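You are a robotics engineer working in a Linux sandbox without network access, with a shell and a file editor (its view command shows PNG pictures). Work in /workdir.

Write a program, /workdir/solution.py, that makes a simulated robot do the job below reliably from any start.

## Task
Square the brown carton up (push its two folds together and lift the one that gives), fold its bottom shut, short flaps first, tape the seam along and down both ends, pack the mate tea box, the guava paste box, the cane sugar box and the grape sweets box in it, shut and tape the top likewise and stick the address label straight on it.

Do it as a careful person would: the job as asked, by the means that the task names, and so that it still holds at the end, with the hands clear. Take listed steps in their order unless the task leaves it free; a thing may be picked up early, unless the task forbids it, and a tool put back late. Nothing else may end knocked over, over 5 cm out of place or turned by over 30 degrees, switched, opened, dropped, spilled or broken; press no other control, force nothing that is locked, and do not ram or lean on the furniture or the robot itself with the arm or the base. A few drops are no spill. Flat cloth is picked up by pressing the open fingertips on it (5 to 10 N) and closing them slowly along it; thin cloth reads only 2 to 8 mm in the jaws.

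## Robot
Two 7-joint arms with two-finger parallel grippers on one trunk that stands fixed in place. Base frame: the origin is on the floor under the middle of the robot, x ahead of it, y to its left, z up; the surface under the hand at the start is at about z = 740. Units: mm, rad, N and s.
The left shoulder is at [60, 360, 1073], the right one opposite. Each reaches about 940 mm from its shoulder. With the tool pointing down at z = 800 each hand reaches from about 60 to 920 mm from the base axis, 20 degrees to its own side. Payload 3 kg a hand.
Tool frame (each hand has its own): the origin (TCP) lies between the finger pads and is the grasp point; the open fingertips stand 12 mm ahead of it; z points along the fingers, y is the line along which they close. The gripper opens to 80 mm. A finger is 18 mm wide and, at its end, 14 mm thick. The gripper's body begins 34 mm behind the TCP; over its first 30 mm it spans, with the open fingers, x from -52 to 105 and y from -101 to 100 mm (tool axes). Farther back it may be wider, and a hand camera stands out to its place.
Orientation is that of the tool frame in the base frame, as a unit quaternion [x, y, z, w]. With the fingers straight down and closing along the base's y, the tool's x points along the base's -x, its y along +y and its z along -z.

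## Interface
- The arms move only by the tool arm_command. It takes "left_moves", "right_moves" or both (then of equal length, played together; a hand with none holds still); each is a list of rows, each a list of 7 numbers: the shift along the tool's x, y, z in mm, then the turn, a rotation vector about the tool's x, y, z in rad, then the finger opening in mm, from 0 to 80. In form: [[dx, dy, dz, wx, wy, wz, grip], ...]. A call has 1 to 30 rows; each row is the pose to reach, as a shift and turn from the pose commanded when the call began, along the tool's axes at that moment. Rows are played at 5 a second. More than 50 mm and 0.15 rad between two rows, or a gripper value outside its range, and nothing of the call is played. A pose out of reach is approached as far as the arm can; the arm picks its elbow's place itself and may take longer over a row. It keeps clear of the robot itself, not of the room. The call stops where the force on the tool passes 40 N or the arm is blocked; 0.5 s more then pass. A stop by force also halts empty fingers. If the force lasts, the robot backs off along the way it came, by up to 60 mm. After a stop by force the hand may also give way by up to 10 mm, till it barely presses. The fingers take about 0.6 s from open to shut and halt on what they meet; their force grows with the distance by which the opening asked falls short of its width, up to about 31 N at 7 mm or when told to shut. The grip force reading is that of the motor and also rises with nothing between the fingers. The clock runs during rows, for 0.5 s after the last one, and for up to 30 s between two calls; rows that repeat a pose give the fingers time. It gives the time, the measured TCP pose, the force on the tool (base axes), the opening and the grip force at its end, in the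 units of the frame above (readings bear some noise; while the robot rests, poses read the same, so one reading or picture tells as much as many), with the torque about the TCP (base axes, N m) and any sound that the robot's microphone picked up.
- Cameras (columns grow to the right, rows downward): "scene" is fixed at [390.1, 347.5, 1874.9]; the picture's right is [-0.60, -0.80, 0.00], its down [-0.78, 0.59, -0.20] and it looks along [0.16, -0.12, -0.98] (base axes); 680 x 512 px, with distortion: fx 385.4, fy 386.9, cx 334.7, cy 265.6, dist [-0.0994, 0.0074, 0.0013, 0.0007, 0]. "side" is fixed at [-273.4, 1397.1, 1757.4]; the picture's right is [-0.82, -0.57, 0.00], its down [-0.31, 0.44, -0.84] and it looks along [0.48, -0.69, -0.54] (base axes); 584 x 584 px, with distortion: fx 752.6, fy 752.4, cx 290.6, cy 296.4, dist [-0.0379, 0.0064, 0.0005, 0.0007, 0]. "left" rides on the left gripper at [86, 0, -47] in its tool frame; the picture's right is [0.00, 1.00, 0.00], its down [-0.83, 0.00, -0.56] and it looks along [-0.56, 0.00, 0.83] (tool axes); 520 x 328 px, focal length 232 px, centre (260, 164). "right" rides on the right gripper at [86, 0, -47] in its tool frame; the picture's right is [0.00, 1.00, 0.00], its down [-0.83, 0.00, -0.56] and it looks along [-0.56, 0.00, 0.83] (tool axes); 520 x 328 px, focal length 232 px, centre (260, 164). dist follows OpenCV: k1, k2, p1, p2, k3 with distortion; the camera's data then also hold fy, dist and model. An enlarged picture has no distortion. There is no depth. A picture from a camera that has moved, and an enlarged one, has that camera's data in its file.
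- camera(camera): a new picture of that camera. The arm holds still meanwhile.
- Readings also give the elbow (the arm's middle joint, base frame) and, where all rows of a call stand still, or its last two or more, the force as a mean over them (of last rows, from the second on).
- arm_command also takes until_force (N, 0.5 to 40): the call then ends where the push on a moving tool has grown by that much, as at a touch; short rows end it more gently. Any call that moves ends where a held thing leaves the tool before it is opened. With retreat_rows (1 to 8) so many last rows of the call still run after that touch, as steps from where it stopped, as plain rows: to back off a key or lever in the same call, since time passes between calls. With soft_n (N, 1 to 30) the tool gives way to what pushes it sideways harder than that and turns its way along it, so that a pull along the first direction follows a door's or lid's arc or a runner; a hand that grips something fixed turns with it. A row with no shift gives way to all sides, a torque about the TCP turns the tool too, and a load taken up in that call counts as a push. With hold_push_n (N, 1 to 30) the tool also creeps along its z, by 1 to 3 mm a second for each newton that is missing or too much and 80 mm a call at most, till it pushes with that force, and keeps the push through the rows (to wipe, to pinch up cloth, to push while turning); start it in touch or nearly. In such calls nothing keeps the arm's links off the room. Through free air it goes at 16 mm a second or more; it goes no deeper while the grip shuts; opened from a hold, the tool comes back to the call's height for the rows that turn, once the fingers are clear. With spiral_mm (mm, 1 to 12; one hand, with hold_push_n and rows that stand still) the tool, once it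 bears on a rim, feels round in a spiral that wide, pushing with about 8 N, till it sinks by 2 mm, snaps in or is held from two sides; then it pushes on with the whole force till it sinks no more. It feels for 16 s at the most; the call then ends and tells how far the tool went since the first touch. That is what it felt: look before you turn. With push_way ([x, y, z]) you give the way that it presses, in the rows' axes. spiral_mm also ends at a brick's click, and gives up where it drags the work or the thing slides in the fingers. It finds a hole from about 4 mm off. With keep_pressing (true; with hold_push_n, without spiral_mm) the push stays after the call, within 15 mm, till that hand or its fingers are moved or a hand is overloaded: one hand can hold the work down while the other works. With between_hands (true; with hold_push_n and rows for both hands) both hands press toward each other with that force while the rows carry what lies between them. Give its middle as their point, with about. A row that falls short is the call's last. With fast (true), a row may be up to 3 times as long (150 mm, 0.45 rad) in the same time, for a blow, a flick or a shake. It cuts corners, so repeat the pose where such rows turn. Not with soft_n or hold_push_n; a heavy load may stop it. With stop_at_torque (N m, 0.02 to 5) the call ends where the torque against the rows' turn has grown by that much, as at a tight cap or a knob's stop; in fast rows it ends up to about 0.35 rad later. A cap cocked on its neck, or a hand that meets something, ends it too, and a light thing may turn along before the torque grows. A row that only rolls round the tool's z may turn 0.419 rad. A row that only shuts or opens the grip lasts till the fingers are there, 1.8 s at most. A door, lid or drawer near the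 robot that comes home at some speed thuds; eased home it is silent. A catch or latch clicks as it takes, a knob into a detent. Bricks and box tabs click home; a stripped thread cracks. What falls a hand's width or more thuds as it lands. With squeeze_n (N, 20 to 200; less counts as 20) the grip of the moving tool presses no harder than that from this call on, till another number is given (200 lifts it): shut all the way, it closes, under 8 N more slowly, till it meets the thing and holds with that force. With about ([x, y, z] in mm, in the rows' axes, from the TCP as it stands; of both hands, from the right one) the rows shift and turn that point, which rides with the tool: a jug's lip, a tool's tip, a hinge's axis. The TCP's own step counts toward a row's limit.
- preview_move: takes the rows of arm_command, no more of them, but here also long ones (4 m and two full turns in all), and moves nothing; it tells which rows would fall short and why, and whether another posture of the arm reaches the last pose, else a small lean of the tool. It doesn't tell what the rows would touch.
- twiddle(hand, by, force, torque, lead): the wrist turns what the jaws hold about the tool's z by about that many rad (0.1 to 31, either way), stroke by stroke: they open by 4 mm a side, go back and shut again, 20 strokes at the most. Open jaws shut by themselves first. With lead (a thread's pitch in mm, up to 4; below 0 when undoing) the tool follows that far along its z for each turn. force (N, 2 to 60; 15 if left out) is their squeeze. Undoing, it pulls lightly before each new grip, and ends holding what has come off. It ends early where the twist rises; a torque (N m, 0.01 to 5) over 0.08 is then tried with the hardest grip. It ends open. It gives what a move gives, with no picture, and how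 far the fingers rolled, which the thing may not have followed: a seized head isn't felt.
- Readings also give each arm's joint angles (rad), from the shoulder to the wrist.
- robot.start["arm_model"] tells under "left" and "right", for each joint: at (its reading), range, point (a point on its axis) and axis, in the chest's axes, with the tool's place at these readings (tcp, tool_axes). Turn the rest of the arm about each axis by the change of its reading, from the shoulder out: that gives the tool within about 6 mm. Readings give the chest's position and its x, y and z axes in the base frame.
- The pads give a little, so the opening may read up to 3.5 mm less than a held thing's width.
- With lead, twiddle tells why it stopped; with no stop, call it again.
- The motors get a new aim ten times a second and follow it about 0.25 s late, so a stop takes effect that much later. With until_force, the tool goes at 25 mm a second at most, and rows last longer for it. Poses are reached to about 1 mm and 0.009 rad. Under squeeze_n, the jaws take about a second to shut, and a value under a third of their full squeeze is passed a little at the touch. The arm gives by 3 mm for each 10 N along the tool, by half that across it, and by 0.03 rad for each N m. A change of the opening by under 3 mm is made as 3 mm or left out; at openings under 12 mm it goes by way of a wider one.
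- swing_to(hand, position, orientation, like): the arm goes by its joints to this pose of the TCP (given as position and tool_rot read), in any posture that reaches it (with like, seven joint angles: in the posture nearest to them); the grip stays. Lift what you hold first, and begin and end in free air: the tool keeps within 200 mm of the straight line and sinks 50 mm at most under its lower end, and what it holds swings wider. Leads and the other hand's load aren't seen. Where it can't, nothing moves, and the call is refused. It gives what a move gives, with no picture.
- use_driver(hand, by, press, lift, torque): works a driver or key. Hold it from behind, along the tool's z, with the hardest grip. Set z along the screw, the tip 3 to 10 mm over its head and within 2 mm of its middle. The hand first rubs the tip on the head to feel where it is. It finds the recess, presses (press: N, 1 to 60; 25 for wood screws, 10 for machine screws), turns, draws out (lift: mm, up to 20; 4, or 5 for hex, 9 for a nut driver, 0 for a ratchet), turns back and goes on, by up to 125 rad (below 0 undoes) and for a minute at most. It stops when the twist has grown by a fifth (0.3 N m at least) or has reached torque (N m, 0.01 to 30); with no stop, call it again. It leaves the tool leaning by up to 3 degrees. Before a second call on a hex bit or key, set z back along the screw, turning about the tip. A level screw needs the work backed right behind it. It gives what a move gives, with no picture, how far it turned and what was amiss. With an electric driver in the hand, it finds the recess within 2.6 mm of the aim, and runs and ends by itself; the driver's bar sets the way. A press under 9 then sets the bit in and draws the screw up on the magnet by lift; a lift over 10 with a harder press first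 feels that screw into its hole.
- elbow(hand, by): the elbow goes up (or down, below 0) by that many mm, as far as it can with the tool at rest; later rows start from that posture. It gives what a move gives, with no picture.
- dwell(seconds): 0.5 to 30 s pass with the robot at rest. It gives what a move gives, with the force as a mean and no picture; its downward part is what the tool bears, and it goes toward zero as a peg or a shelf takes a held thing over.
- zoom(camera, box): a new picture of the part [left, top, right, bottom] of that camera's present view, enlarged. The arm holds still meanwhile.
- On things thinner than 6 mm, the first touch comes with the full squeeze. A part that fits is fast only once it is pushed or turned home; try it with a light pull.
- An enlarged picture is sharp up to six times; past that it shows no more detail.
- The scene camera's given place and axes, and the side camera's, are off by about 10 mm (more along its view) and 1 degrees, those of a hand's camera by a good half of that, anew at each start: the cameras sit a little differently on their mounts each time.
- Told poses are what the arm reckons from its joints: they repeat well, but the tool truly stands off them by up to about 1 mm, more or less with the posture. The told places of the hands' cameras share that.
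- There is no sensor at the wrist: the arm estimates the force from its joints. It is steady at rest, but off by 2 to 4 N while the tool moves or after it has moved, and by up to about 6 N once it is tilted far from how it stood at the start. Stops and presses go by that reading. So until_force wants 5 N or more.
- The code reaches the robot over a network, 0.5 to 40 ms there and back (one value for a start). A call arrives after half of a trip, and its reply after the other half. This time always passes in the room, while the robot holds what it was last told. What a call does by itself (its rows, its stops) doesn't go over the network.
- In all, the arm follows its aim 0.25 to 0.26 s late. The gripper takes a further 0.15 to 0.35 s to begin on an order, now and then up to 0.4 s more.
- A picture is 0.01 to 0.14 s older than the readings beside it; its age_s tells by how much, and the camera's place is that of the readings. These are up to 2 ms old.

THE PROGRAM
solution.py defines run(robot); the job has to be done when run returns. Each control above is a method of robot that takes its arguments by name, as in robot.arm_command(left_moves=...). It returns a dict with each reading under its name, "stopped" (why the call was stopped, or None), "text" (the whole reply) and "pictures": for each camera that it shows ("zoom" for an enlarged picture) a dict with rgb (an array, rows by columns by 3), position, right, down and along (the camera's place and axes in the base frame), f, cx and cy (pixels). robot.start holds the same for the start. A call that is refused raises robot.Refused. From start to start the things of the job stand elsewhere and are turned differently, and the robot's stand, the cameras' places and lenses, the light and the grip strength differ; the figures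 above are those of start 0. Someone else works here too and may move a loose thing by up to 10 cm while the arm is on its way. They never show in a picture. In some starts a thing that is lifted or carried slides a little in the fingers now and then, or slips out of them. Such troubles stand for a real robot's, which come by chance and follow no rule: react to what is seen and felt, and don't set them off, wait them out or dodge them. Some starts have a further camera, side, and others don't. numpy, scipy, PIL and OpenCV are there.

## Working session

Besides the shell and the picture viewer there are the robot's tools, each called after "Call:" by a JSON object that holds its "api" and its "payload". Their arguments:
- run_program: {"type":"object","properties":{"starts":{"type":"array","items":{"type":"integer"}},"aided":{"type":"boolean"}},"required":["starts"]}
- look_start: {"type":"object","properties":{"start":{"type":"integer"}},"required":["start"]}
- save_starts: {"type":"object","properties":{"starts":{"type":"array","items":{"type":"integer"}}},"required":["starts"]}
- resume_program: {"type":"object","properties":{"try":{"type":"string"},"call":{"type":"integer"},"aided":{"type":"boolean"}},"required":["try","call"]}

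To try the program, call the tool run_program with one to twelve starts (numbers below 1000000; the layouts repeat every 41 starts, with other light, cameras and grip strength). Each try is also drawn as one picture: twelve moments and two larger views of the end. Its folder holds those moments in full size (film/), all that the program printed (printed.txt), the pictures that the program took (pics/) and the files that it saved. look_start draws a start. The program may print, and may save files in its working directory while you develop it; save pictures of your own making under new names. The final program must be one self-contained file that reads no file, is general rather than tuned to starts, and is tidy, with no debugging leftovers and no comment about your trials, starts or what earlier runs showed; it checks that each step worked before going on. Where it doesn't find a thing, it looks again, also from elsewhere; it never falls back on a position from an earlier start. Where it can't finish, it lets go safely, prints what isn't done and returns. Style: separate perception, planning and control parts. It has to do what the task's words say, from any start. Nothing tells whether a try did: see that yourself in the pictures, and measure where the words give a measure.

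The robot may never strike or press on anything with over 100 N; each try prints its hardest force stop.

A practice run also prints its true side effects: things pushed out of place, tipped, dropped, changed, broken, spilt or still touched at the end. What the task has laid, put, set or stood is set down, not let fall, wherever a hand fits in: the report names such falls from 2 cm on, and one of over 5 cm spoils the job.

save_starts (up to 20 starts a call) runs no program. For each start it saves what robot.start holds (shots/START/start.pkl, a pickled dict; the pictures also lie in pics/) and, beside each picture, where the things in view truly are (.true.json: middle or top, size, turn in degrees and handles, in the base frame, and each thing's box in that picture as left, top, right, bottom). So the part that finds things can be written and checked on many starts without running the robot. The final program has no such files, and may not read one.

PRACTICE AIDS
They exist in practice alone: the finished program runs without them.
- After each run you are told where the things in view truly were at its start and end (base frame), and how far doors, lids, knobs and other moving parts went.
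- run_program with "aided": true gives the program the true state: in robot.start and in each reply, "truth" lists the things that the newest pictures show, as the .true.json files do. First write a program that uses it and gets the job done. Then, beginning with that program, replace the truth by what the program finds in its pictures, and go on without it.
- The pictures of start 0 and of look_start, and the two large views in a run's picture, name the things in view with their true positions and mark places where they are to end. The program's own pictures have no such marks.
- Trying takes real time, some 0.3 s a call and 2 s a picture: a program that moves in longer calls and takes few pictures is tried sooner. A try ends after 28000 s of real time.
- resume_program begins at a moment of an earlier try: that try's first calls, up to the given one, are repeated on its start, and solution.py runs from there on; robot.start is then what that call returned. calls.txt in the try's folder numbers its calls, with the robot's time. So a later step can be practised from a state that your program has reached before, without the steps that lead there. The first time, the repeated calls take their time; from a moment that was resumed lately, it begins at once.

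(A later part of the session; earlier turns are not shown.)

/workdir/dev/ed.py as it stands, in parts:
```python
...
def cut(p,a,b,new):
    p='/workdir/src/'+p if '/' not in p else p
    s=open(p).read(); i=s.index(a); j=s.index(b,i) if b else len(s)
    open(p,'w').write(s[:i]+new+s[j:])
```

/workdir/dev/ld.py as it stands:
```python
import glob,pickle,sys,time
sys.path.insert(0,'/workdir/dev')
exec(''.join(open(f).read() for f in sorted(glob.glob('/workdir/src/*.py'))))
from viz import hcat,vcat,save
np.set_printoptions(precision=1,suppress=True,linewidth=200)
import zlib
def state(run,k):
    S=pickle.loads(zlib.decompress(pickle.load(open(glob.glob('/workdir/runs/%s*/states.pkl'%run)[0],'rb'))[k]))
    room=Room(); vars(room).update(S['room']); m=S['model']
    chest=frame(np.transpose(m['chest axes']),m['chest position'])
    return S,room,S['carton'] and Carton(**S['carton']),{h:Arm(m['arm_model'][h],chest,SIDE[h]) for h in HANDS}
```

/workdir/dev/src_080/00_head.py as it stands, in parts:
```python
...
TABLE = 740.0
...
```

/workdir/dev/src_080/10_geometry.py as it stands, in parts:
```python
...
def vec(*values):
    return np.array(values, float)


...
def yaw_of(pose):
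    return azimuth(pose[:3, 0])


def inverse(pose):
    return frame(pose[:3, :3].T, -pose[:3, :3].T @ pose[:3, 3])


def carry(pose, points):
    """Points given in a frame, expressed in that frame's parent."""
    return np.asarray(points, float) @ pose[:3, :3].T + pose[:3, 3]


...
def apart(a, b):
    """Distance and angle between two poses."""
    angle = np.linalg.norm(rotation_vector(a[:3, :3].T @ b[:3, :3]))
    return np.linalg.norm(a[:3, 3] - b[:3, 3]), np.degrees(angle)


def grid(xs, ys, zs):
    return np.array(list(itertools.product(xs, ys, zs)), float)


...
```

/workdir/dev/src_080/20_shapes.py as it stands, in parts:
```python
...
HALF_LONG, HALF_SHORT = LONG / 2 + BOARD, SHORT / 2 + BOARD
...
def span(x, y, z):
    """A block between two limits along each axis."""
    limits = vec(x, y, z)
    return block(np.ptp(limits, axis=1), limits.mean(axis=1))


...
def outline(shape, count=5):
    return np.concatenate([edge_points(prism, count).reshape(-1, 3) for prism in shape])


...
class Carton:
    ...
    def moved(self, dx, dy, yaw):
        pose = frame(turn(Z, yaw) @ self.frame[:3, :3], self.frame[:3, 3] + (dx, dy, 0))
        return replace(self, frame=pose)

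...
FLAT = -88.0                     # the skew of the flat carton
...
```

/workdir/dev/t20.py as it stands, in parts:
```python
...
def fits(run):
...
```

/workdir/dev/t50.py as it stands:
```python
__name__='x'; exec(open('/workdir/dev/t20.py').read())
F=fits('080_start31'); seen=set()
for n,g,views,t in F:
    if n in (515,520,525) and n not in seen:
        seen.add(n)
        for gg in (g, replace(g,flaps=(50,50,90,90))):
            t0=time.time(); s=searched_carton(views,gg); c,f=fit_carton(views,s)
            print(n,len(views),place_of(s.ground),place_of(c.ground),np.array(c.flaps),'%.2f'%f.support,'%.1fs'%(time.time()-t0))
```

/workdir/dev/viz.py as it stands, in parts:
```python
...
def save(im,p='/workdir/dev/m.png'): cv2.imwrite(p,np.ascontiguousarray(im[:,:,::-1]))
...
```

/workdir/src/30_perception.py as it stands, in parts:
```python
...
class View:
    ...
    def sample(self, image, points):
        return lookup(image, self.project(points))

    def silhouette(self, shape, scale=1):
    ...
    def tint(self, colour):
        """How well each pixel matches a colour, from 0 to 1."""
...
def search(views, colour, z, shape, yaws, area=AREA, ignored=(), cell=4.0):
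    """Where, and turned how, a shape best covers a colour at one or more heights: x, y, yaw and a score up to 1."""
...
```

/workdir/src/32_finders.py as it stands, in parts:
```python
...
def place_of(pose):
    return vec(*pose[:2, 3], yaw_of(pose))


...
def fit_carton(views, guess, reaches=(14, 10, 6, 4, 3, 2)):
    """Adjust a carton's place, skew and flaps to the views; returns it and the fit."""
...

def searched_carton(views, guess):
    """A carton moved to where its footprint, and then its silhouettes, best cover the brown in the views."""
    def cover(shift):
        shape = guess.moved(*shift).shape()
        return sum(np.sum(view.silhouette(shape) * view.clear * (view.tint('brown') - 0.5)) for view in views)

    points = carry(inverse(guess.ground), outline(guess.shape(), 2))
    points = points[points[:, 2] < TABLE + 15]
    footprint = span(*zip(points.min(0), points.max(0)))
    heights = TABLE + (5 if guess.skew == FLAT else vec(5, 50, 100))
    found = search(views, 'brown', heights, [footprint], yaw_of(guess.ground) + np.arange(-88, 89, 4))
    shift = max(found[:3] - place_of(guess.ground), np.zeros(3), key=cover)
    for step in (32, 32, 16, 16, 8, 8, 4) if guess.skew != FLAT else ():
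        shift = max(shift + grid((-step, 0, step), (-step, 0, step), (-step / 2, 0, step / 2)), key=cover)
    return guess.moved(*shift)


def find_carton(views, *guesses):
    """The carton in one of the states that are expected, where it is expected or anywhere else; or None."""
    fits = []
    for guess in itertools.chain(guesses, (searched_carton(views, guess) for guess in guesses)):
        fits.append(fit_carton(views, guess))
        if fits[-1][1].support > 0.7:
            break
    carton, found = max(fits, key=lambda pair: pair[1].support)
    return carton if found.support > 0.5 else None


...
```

```bash
cd /workdir; cat > dev/t51.py <<'P'
__name__='x'; exec(open('/workdir/dev/t20.py').read())
rng=np.random.default_rng(0); bad=0; tot=0
for run in sys.argv[1:]:
    seen=set()
    for n,g,views,t in fits(run):
        if n<0 or n in seen or g.skew==FLAT or views[0].told[2,3]<1050: continue
        seen.add(n)
        c,f=fit_carton(views,g)
        if f.support<0.7: continue
        s=searched_carton(views,g.moved(*rng.uniform(-1,1,3)*(100,200,30))); c2,f2=fit_carton(views,s); tot+=1
        d,a=apart(c.ground,c2.ground)
        if d>5 or a>3: bad+=1; print(run,n,len(views),'standing',g.standing,'skew %.0f'%g.skew,np.array(g.flaps),place_of(c.ground),place_of(s.ground),place_of(c2.ground),'%.2f %.2f'%(f.support,f2.support))
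print(bad,'of',tot)
P
python3 dev/t51.py 080_start26 080_start40 080_start28 080_start29 > /tmp/1.txt & python3 dev/t51.py 080_start47 080_start68 080_start35 080_start77 >/tmp/2.txt; wait; cat /tmp/1.txt /tmp/2.txt
```

```text
080_start26 71 2 standing True skew 0 [0 0 0 0] [635.3  45.6   2.7] [ 688. -348.   91.] [ 668.9 -318.9  106. ] 0.83 0.17
080_start26 93 2 standing True skew -1 [ 2.6 -0.  88.3 88.8] [636.6  45.8  -2.3] [372.  112.   -0.2] [372.  112.   -0.2] 0.79 0.00
080_start26 110 1 standing True skew -1 [90 90 90 90] [638.5  44.7   0.2] [664.   40.  149.1] [654.7  22.1 161.7] 0.88 0.35
080_start26 169 2 standing True skew -1 [91.  90.9 89.9 90. ] [637.2  43.2   0.3] [644.   36.  -62.1] [643.3  33.8 -60.3] 0.88 0.19
080_start26 189 2 standing False skew 0 [0 0 0 0] [648.   42.2   0.2] [604.   80.   99.2] [623.9  92.5  90.5] 0.88 0.56
080_start40 102 2 standing True skew 0 [ 2.9  0.2 88.  88. ] [637.2  32.9  -2.1] [656.   36.   14.7] [653.3  31.9   6.4] 0.86 0.48
080_start40 187 2 standing True skew 0 [91.7 92.  90.1 90. ] [638.   31.6  -1.5] [652.   28.  148.2] [652.5  28.  166.7] 0.86 0.32
080_start40 207 2 standing False skew 0 [0 0 0 0] [649.1  31.7  -1.2] [620.   68.   81.7] [626.6  80.6  88.6] 0.92 0.51
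080_start40 226 2 standing True skew 0 [0 0 0 0] [635.7  30.8   1.2] [644.   32.   59.2] [639.3  36.5  68.1] 0.79 0.21
080_start28 85 2 standing True skew 0 [0 0 0 0] [575.2 -44.7  -8.1] [ 600.   356.  -162.3] [ 604.8  317.3 -160.9] 0.79 0.12
080_start28 124 1 standing True skew 2 [90 90 90 90] [575.6 -46.2 -11.3] [568. -40.  60.] [573.8 -16.5  75.1] 0.85 0.25
080_start28 202 2 standing False skew 0 [0 0 0 0] [587.4 -49.7 -12.6] [ 536.   -80.  -110.1] [ 527.6  -86.8 -103.6] 0.86 0.42
080_start28 221 2 standing True skew 0 [0 0 0 0] [575.4 -45.8  -7.7] [588. -44.  58.] [579.6 -35.5  59.1] 0.80 0.17
080_start28 237 2 standing True skew -0 [-52 -52   0   0] [576.8 -46.   -8.9] [576. -48.  37.] [574.6 -45.5  35.5] 0.82 0.16
080_start29 116 2 standing True skew 0 [50 50 90 90] [576.5  16.5  -2.8] [ 584.    16.  -123.7] [ 588.4   33.8 -132.9] 0.95 0.18
080_start29 124 1 standing True skew -1 [90 90 90 90] [577.8  17.4  -2.8] [600.   12.  -35.1] [595.7  14.9 -14.5] 0.85 0.53
080_start29 183 2 standing True skew -1 [91.  91.1 90.  90. ] [576.1  15.4  -3. ] [584.   12.   59.9] [581.8  20.7  58.4] 0.90 0.22
080_start29 203 2 standing False skew 0 [0 0 0 0] [588.5  15.2  -3.1] [548.  -24.  -99.4] [559.4 -32.9 -94.6] 0.86 0.49
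080_start29 222 2 standing True skew 0 [0 0 0 0] [575.5  13.9  -1. ] [588.   8. 121.] [589.    8.6 120.4] 0.77 0.23
19 of 87
080_start47 71 2 standing True skew 0 [0 0 0 0] [635.5  30.3   0.5] [ 648.  -368.    85.3] [ 640.7 -370.2   82.7] 0.84 0.42
080_start47 87 2 standing True skew 0 [ 2.2  0.9 88.  88. ] [637.3  30.2  -1.6] [664.   40.   29.1] [684.   39.1  27.9] 0.82 0.24
080_start47 110 1 standing True skew -2 [90 90 90 90] [637.   28.6  -1.2] [660.   24.  147.1] [650.6   8.8 163.9] 0.90 0.46
080_start47 131 2 standing True skew -2 [90.3 90.7 90.  90. ] [638.3  29.9  -1.8] [ 652.    32.  -125.5] [ 644.1   40.6 -124. ] 0.84 0.18
080_start47 139 1 standing True skew -3 [90 90 90 90] [637.2  29.   -1. ] [648.  28.  61.] [645.9  23.   51.7] 0.90 0.25
080_start47 201 2 standing True skew -3 [90.  91.4 90.  90. ] [637.5  27.9  -1.6] [648.   28.   30.8] [639.7  25.6   4.4] 0.82 0.37
080_start47 221 2 standing False skew 0 [0 0 0 0] [649.5  29.   -2.2] [608.   68.   93.5] [626.6  77.3  89.4] 0.74 0.52
080_start47 240 2 standing True skew 0 [0 0 0 0] [636.7  27.4   0.6] [ 648.    28.  -147.3] [ 659.2   32.2 -162.5] 0.71 0.26
080_start68 67 2 standing False skew -10 [0 0 0 0] [570.7 113.1 102.3] [ 588.   116.  -162.9] [ 591.2  127.6 -168.7] 0.83 0.39
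080_start68 87 2 standing True skew 0 [0 0 0 0] [547.3  60.8   4.1] [566.8  64.   37.4] [562.9  76.2  40.5] 0.80 0.24
080_start68 118 2 standing True skew -1 [50 50 90 90] [549.5  58.5   2.4] [576.   64.   29.7] [562.8  59.3  10.7] 0.90 0.29
080_start68 126 1 standing True skew -1 [90 90 90 90] [548.7  58.9   2.9] [580.   60.  -44.7] [568.1  51.1 -55.6] 0.91 0.14
080_start68 188 2 standing True skew -2 [90.7 90.9 89.9 90. ] [550.2  61.6   3.4] [560.   52.  122.4] [556.7  56.4 118.9] 0.85 0.17
080_start68 208 2 standing False skew 0 [0 0 0 0] [584.3  62.    2.9] [540.   96.  102.8] [536.  108.  100.1] 0.85 0.31
080_start68 227 2 standing True skew 0 [0 0 0 0] [546.   59.    3.4] [ 568.    64.  -146.2] [ 575.5   82.5 -152.6] 0.75 0.27
080_start68 243 2 standing True skew 0 [-52 -52   0   0] [546.9  57.6   2.8] [548.   60.  -40.7] [541.2  61.3 -39.9] 0.88 0.16
080_start35 102 2 standing True skew 0 [ 1.4  1.  88.  88. ] [576.2  -0.2  -5.1] [ 588.     8.  -110.1] [ 570.    25.7 -112.5] 0.86 0.27
080_start35 108 2 standing True skew -1 [ 2.4  0.7 87.6 87.7] [576.1  -0.9  -4. ] [840.  -36.   -4.5] [840.  -36.   -4.5] 0.95 0.00
080_start35 117 2 standing True skew -1 [50 50 90 90] [574.9  -0.1  -4.7] [584.    0.   60.7] [575.9  -4.3  55.8] 0.90 0.22
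080_start35 125 1 standing True skew -1 [90 90 90 90] [576.1   0.1  -4.9] [592.  -4. -36.] [586.7  -1.1 -11. ] 0.86 0.61
080_start35 187 2 standing True skew -2 [90.  89.6 89.9 90. ] [575.3  -1.5  -4.9] [584.   -4.   61.3] [581.1   3.3  57.1] 0.91 0.23
080_start35 207 2 standing False skew 0 [0 0 0 0] [587.3  -2.2  -5.5] [560.   36.   76.9] [567.7  46.4  83.2] 0.81 0.35
080_start35 226 2 standing True skew 0 [0 0 0 0] [575.8  -1.3  -2.7] [ 588.    0. -121.] [ 577.     2.7 -116.9] 0.77 0.21
080_start77 116 2 standing True skew 0 [50 50 90 90] [577.1  59.2   2.7] [ 596.    64.  -150.4] [ 577.1   59.2 -177.3] 0.91 0.92
080_start77 124 1 standing True skew -0 [90 90 90 90] [576.7  59.5   3. ] [612.   52.  -29.6] [602.4  56.7 -12.9] 0.90 0.46
080_start77 183 2 standing True skew -1 [93.2 92.5 90.6 90. ] [577.4  58.5   2.6] [588.   48.  119.8] [583.9  51.8 119.8] 0.86 0.19
080_start77 203 2 standing False skew 0 [0 0 0 0] [589.1  57.9   2.3] [560.   24.  -81.8] [568.    7.  -87.4] 0.88 0.49
080_start77 222 2 standing True skew 0 [0 0 0 0] [575.5  60.4   3.9] [588.  64.  32.] [580.8  59.4   8. ] 0.83 0.46
080_start77 272 2 standing True skew 0 [-50.8 -53.8   0.6  -0.3] [572.1  56.    3.3] [572.  56. -42.] [568.4  57.4 -38.6] 0.85 0.15
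29 of 88
```

```bash
cd /workdir; grep -n "is_taped" -B6 runs/080_start28/log.txt | cut -c1-200 | sed -n 20,50p; ls runs/080_start28 | grep -E "v(4[89]|5[0-3])"
```

```text
499-#447 cam right
500-   carton [573.5 -54.6  -9. ] skew -0.3 [46.4 45.1 90.  90.3] sup 0.92/1224 moved [ 0.1 -0.1  0.6] err[-0.7  0.9  0.3] -0.0 | C[650 -68 802] y-99 t90 w92 bb=90 bt=45 fb=90 ft=46 lb=90 lt=93 rb=90 
501-== 14 taping the top (after call 447)
502:   is_taped -> False
--
567-#508 815s tape/put_gun_back R[ 636 -354  820] F[-0.2  1.6 -1.3] w50 | C[649 -71 802] y-99 t90 w92 bb=90 bt=90 fb=90 ft=90 lb=90 lt=93 rb=90 rt=91 
568-#509 817s travel/rise L[ 440  570 1138] F[ 0.6 -1.4  0.8] w72 R[ 635 -353 1130] F[-1.1  2.2  0.8] w50 | C[649 -71 802] y-99 t90 w92 bb=90 bt=90 fb=90 ft=90 lb=90 lt=93 rb=90 rt=91 
569-#512 821s look_from/travel L[ 554  134 1130] F[ 0.9 -0.6 -1.7] w80 q[-0.6 -0.1  1.   1.9 -0.   1.3 -1.1] R[ 555 -246 1129] F[-1.1  0.8  0. ] w80 q[ 0.6 -0.2 -0.3  2.1 -0.1  1.2 -1.2] | C[649 -71 8
570-#513 cam left
571-#514 cam right
572-   carton [573.4 -57.6  -8.9] skew -0.5 [90.7 89.7 90.  90.3] sup 0.89/787 moved [-0.5 -2.5  0.1] err[0.2 0.9 0.3] 0.1 | C[649 -71 802] y-99 t90 w92 bb=90 bt=90 fb=90 ft=90 lb=90 lt=93 rb=90 rt=91
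573:   is_taped -> False
--
576-#516 824s _run_module_as_main/stand_back R[ 555 -246 1169] F[-1.4  2.3  0.2] w80 | C[649 -71 802] y-99 t90 w92 bb=90 bt=90 fb=90 ft=90 lb=90 lt=93 rb=90 rt=91 
577-#519 825s look_from/travel L[ 553  132 1130] F[ 0.5  0.5 -2.9] w80 q[-0.6 -0.1  1.   1.9 -0.   1.3 -1.1] R[ 554 -248 1129] F[-2.2  0.3 -1.4] w80 q[ 0.7 -0.2 -0.4  2.1 -0.1  1.2 -1.2] | C[649 -71 8
578-#520 cam left
579-#521 cam right
580-   carton [573.4 -58.1  -8.9] skew -0.6 [89.3 89.2 90.  90.5] sup 0.88/767 moved [-0.  -0.5 -0. ] err[0.1 0.3 0.3] 0.1 | C[649 -71 802] y-99 t90 w92 bb=90 bt=90 fb=90 ft=90 lb=90 lt=93 rb=90 rt=91
581-== 14 taping the top (after call 521)
582:   is_taped -> False
--
647-#582 947s tape/put_gun_back R[ 637 -354  820] F[-0.9  1.3 -0.7] w50 | C[649 -76 802] y-99 t90 w92 bb=90 bt=90 fb=90 ft=90 lb=90 lt=93 rb=90 rt=91 
648-#583 949s travel/rise L[ 440  570 1138] F[ 1.9 -0.7 -1.2] w72 R[ 636 -354 1130] F[-1.6 -0.8 -1.7] w50 | C[649 -76 802] y-99 t90 w92 bb=90 bt=90 fb=90 ft=90 lb=90 lt=93 rb=90 rt=91 
649-#586 953s look_from/travel L[ 553  131 1130] F[ 0.  -0.4 -3. ] w80 q[ 0.5 -0.  -0.   1.9 -0.1  1.3 -1.1] R[ 554 -250 1129] F[-2.6  1.7 -1.8] w80 q[ 0.9 -0.2 -0.7  2.1 -0.2  1.2 -1.2] | C[649 -76 8
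650-#587 cam left
651-#588 cam right
652-   carton [572.8 -62.4  -9. ] skew -0.7 [85.8 89.  90.  90.2] sup 0.87/747 moved [-0.3 -3.9 -0.1] err[-0.5  0.8  0.3] -0.0 | C[649 -76 802] y-99 t90 w92 bb=90 bt=90 fb=90 ft=90 lb=90 lt=93 rb=90 r
653:   is_taped -> True
v492_seat.jpg
v501_seat.jpg
v514_carton.jpg
v521_carton.jpg
v529_carton.jpg
v532_red.jpg
v536_red.jpg
```

```bash
cd /workdir; cat > /tmp/e.py <<'P'
exec(open('/workdir/dev/ed.py').read())
cut('32_finders.py','def searched_carton','def find_carton','''def searched_carton(views, guess):
    """A carton moved to where its footprint, and then its silhouettes, best cover the brown in the views."""
    def cover(shift):
        shape = guess.moved(*shift).shape()
        return sum(np.sum(view.silhouette(shape) * weight) for view, weight in zip(views, weights))

    def climbed(shift):
        for step in (32, 32, 16, 16, 8, 8, 4):
            shift = max(shift + grid((-step, 0, step), (-step, 0, step), (-step / 2, 0, step / 2)), key=cover)
        return shift

    weights = [view.clear * (view.tint('brown') - 0.5) for view in views]
    points = carry(inverse(guess.ground), outline(guess.shape(), 2))
    points = points[points[:, 2] < TABLE + 15]
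    footprint = span(*zip(points.min(0), points.max(0)))
    heights = TABLE + (5 if guess.skew == FLAT else vec(5, 50, 100))
    found = search(views, 'brown', heights, [footprint], yaw_of(guess.ground) + np.arange(-88, 89, 4))
    shifts = [found[:3] - place_of(guess.ground), np.zeros(3)]
    if guess.skew != FLAT:
        shifts = [climbed(vec(*shift[:2], yaw)) for shift in shifts for yaw in (0, -55, 55)]
    return guess.moved(*max(shifts, key=cover))


''')
P
python3 /tmp/e.py; python3 dev/t50.py; time (python3 dev/t51.py 080_start26 080_start40 080_start28  > /tmp/1.txt & python3 dev/t51.py 080_start47 080_start68 080_start35 >/tmp/2.txt; wait); cat /tmp/1.txt /tmp/2.txt
```

```text
515 2 [624.  272.    2.7] [624.6 270.5   3.1] [91.  91.1 90.1 89.8] 0.85 3.1s
515 2 [624.  276.    3.7] [624.3 272.7   3.2] [55.8 52.5 90.1 90. ] 0.86 3.1s
520 4 [624.  276.    2.7] [624.5 271.9   3.2] [91.5 91.8 90.2 90. ] 0.78 5.4s
520 4 [624.  276.    2.7] [624.4 272.6   3.2] [55.8 52.5 90.1 90. ] 0.85 5.7s
080_start26 320 2 standing True skew 0 [-49.3 -55.7   1.3   3.6] [635.3  45.3   1.7] [636.   44.  -41.3] [632.   50.2 -39.9] 0.89 0.16
080_start40 308 2 standing True skew -0 [-47.5 -53.5  -1.6   0.3] [635.8  27.9   0.6] [636.   28.   42.8] [637.2  26.1  42.4] 0.83 0.16
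2 of 66
080_start47 71 2 standing True skew 0 [0 0 0 0] [635.5  30.3   0.5] [650.3  39.3  51.3] [648.5  34.4  51.3] 0.84 0.24
080_start47 277 2 standing True skew 0 [-51.5 -55.8  -0.7   0.1] [639.3  25.7   0.8] [636.   24.  -42.2] [632.6  28.1 -39.9] 0.72 0.19
080_start47 434 2 standing True skew 1 [-51.6 -54.9  -0.6   0.2] [637.3  17.3   1.1] [636.   20.  -39.3] [632.4  23.1 -40.4] 0.82 0.17
080_start68 87 2 standing True skew 0 [0 0 0 0] [547.3  60.8   4.1] [566.8  64.   37.4] [562.9  76.2  40.5] 0.80 0.24
080_start35 108 2 standing True skew -1 [ 2.4  0.7 87.6 87.7] [576.1  -0.9  -4. ] [601.5  47.8  54.5] [600.8  49.9  52.1] 0.95 0.27
5 of 66
real	3m57.500s
user	7m46.866s
sys	0m0.410s
```

```bash
cd /workdir; cat > /tmp/t.py <<'P'
__name__='x'; exec(open('/workdir/dev/t20.py').read())
ims=[]
for n,g,views,t in fits('080_start28'):
    if n in (514,521,588):
        c,f=fit_carton(views,g)
        def redness(views,xs,ys,zs): return np.median([v.sample(v.chroma[...,0],carry(c.ground,grid(xs,ys,zs))) for v in views])
        def row(views,ys,zs): return '%.2f %.2f'%(redness(views,[-12,-8],ys,zs)-redness(views,[-52,-46,46,52],ys,zs),redness(views,[12,8],ys,zs)-redness(views,[-52,-46,46,52],ys,zs))
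        print(n,[row(views,range(y,y+40,5),[c.crease+2]) for y in range(-100,100,40)],[ (e,len(vs),row(vs,[e*HALF_LONG],c.crease-np.arange(12,36,3))) for e in (1,-1) for vs in [[v for v in views if e*(inverse(c.ground)@v.pose)[1,3]>180]]])
        ims.append(np.hstack([v.rgb.astype(np.uint8) for v in views]))
from PIL import Image
Image.fromarray(np.vstack(ims[::2])).resize((1560,984)).save('/tmp/a.png')
P
python3 /tmp/t.py
```

```text
514 ['0.13 0.13', '0.14 0.13', '0.16 0.15', '0.19 0.19', '0.20 0.19'] [(1, 1, '0.06 0.06'), (-1, 1, '0.20 0.21')]
521 ['0.14 0.12', '0.14 0.13', '0.17 0.17', '0.19 0.19', '0.20 0.19'] [(1, 1, '0.06 0.05'), (-1, 1, '0.21 0.22')]
588 ['0.13 0.12', '0.14 0.13', '0.16 0.16', '0.18 0.18', '0.20 0.19'] [(1, 1, '0.08 0.08'), (-1, 1, '0.21 0.20')]
```

View /tmp/a.png

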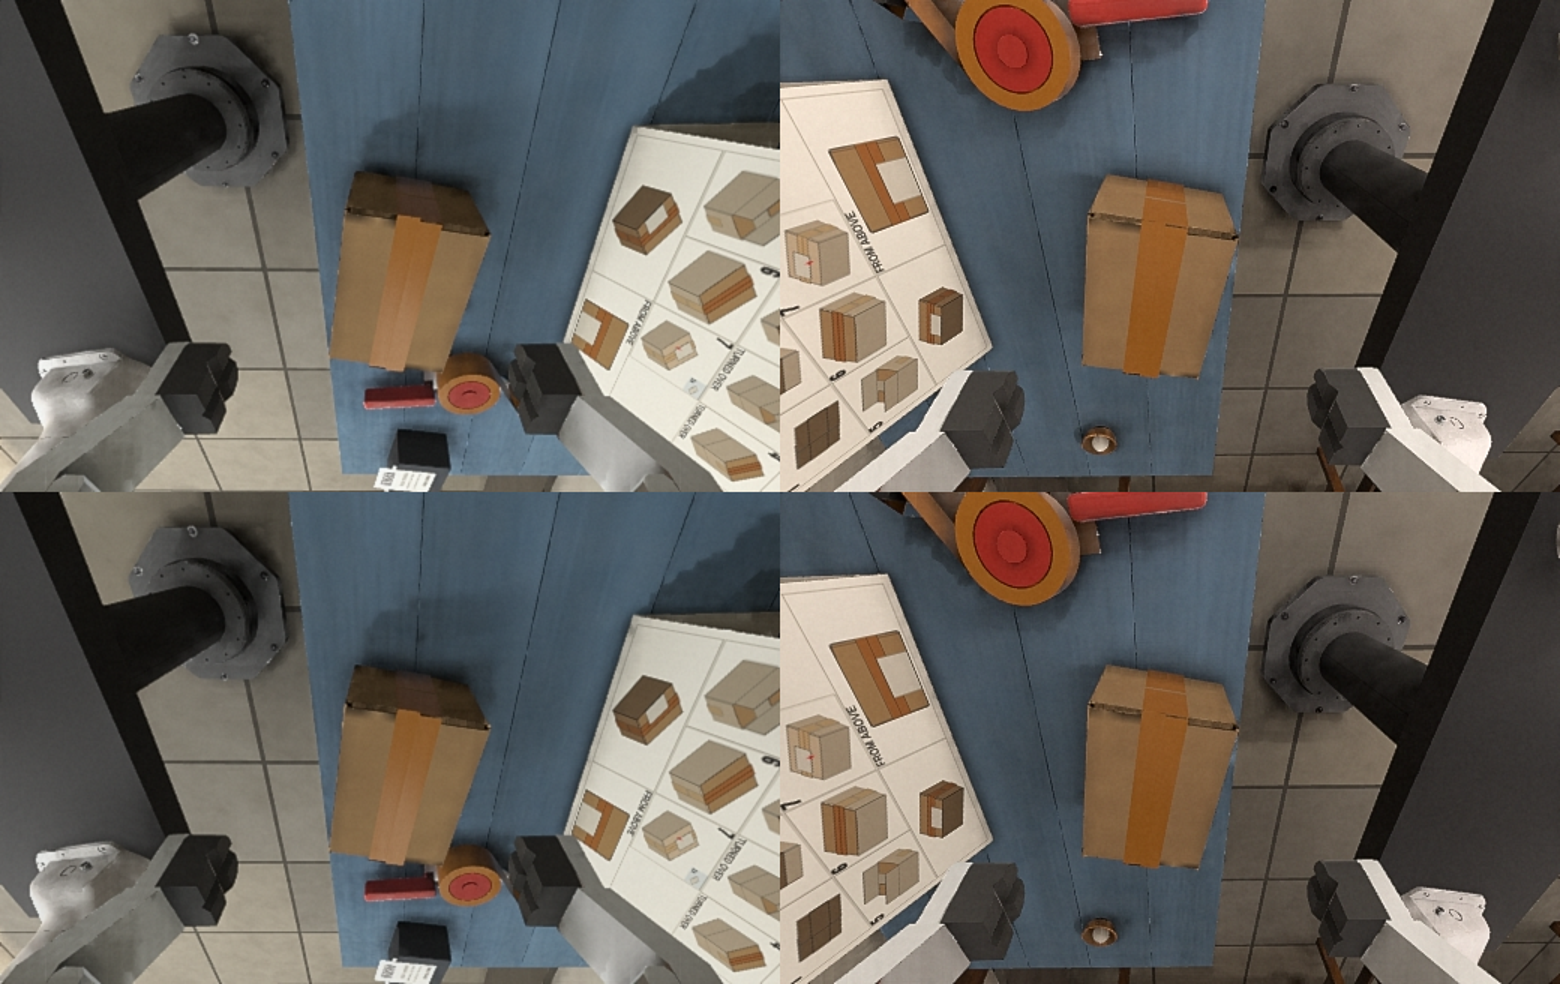

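```bash
cd /workdir; ls runs/*/fits.pkl | wc -l; cat > dev/t52.py <<'P'
__name__='x'; exec(open('/workdir/dev/t20.py').read())
import re
for run in sys.argv[1:]:
    log=open(f'/workdir/runs/{run}/log.txt').read().splitlines(); want={}; last=None
    for l in log:
        m=re.match(r'#(\d+) cam',l)
        if m: last=int(m[1])
        if 'is_taped' in l: want[last]='True' in l
    try: F=fits(run)
    except Exception as e: continue
    seen=set()
    for n,g,views,t in F:
        if n not in want or n in seen or len(views)!=2: continue
        seen.add(n); c,f=fit_carton(views,g)
        def val(views,xs,ys,zs,k): return np.median([v.sample(np.ascontiguousarray(np.dstack([v.chroma,v.brightness])[...,k]),carry(c.ground,grid(xs,ys,zs))) for v in views])
        def row(views,ys,zs,k): return sorted([val(views,xs,ys,zs,k)-val(views,[-52,-46,46,52],ys,zs,k) for xs in ([-12,-8],[8,12])],key=abs)[0] if views else 9
        seam=min(row(views,range(y,y+40,5),[c.crease+2],0) for y in range(-100,100,40))
        print(run,n,'T' if min(c.flaps[:2])>75 else 'o',int(want[n]),'seam %.2f'%seam,' | '.join(' '.join('%5.2f'%row(vs,[e*HALF_LONG],c.crease-np.arange(12,36,3),k) for k in range(3)) for e in (1,-1) for vs in [[v for v in views if e*(inverse(c.ground)@v.pose)[1,3]>180]]),flush=True)
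P
R=$(ls -d runs/07[3-9]_* runs/080_* | xargs -n1 basename); N=$(echo $R | wc -w); echo $N; (echo $R | tr ' ' '\n' | head -$((N/2)) | xargs python3 dev/t52.py > /tmp/1.txt 2>&1 & echo $R | tr ' ' '\n' | tail -n +$((N/2+1)) | xargs python3 dev/t52.py > /tmp/2.txt 2>&1; wait); cat /tmp/1.txt /tmp/2.txt > /tmp/tp.txt; wc -l /tmp/tp.txt; python3 - <<'P'
import numpy as np
rows=[l.replace('|','').split() for l in open('/tmp/tp.txt') if 'seam' in l]
for kind in 'To':
    R=[r for r in rows if r[2]==kind]; A=np.array([[float(x) for x in r[5:]] for r in R])
    print(kind,len(R)); print(np.percentile(A,[0,2,10,50,90,98,100],axis=0).round(2))
    if kind=='T':
        for r,a in zip(R,A):
            if min(a[0],a[1],a[4])<0.1: print(*r)
P
```

```text
92
41
155 /tmp/tp.txt
T 70
[[-0.12 -0.02 -0.14 -0.13 -0.01 -0.51 -0.19]
 [-0.03 -0.01 -0.12 -0.09 -0.01 -0.49 -0.19]
 [ 0.11  0.06 -0.1  -0.07  0.2  -0.46 -0.18]
 [ 0.13  0.12 -0.   -0.02  0.21 -0.37 -0.17]
 [ 0.14  0.14  0.09  0.08  0.22 -0.31 -0.15]
 [ 0.14  0.15  0.15  0.13  0.22  0.    0.02]
 [ 0.15  0.16  0.16  0.13  0.23  0.01  0.03]]
075_start11 462 T 1 seam 0.15 0.08 0.09 0.13 0.21 -0.33 -0.17
075_start15 454 T 1 seam 0.14 0.08 0.07 0.11 0.21 -0.36 -0.18
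075_start18 455 T 1 seam 0.14 0.07 0.10 0.01 0.21 -0.34 -0.16
075_start19 516 T 1 seam 0.14 0.09 0.02 0.02 0.21 -0.37 -0.17
075_start21 469 T 1 seam 0.13 0.08 0.09 0.08 0.21 -0.37 -0.18
075_start22 184 T 1 seam 0.12 0.08 -0.07 0.10 0.21 -0.44 -0.18
075_start22 470 T 1 seam 0.13 0.06 0.09 0.12 0.21 -0.34 -0.18
075_start23 477 T 1 seam 0.14 0.08 0.06 -0.00 0.20 -0.35 -0.17
075_start25 462 T 1 seam 0.14 0.08 0.09 0.01 0.20 -0.35 -0.18
075_start8 489 T 1 seam 0.13 0.07 0.09 -0.06 0.21 -0.36 -0.17
079_start26 156 T 0 seam -0.00 0.00 -0.01 -0.01 -0.00 0.00 0.01
079_start30 467 T 1 seam 0.14 0.09 -0.02 -0.01 0.21 -0.34 -0.17
079_start31 217 T 0 seam -0.03 -0.00 0.00 0.01 -0.01 0.00 0.01
079_start31 272 T 0 seam -0.03 0.00 0.00 -0.04 -0.01 -0.00 -0.00
079_start33 491 T 1 seam 0.13 0.09 0.04 -0.03 0.20 -0.35 -0.17
079_start34 436 T 0 seam -0.01 -0.02 0.02 0.13 -0.00 0.01 0.01
079_start65 143 T 0 seam -0.12 -0.02 -0.00 -0.00 0.00 -0.00 0.03
080_start28 514 T 0 seam 0.13 0.06 0.16 0.06 0.20 -0.33 -0.17
080_start28 521 T 0 seam 0.12 0.05 0.16 0.01 0.21 -0.36 -0.17
080_start28 588 T 1 seam 0.12 0.08 0.13 0.09 0.20 -0.34 -0.17
080_start29 183 T 1 seam 0.12 0.07 -0.05 0.08 0.20 -0.46 -0.17
080_start29 492 T 1 seam 0.12 0.09 0.05 -0.07 0.20 -0.35 -0.16
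080_start31 446 T 0 seam -0.02 -0.00 0.00 0.01 0.00 0.00 0.02
080_start37 582 T 1 seam 0.13 0.08 0.05 -0.05 0.21 -0.37 -0.17
o 85
[[-0.09 -0.02 -0.02 -0.12 -0.01 -0.01 -0.01]
 [-0.08 -0.01 -0.01 -0.08 -0.01 -0.01 -0.01]
 [-0.06 -0.01 -0.01 -0.03  0.    0.    0.  ]
 [-0.02  0.    0.    0.    0.    0.    0.01]
 [ 0.    0.    0.01  0.03  0.   -0.    0.02]
 [ 0.01  0.01  0.02  0.09  0.    0.    0.03]
 [ 0.01  0.01  0.02  0.13  0.01  0.01  0.04]]
```

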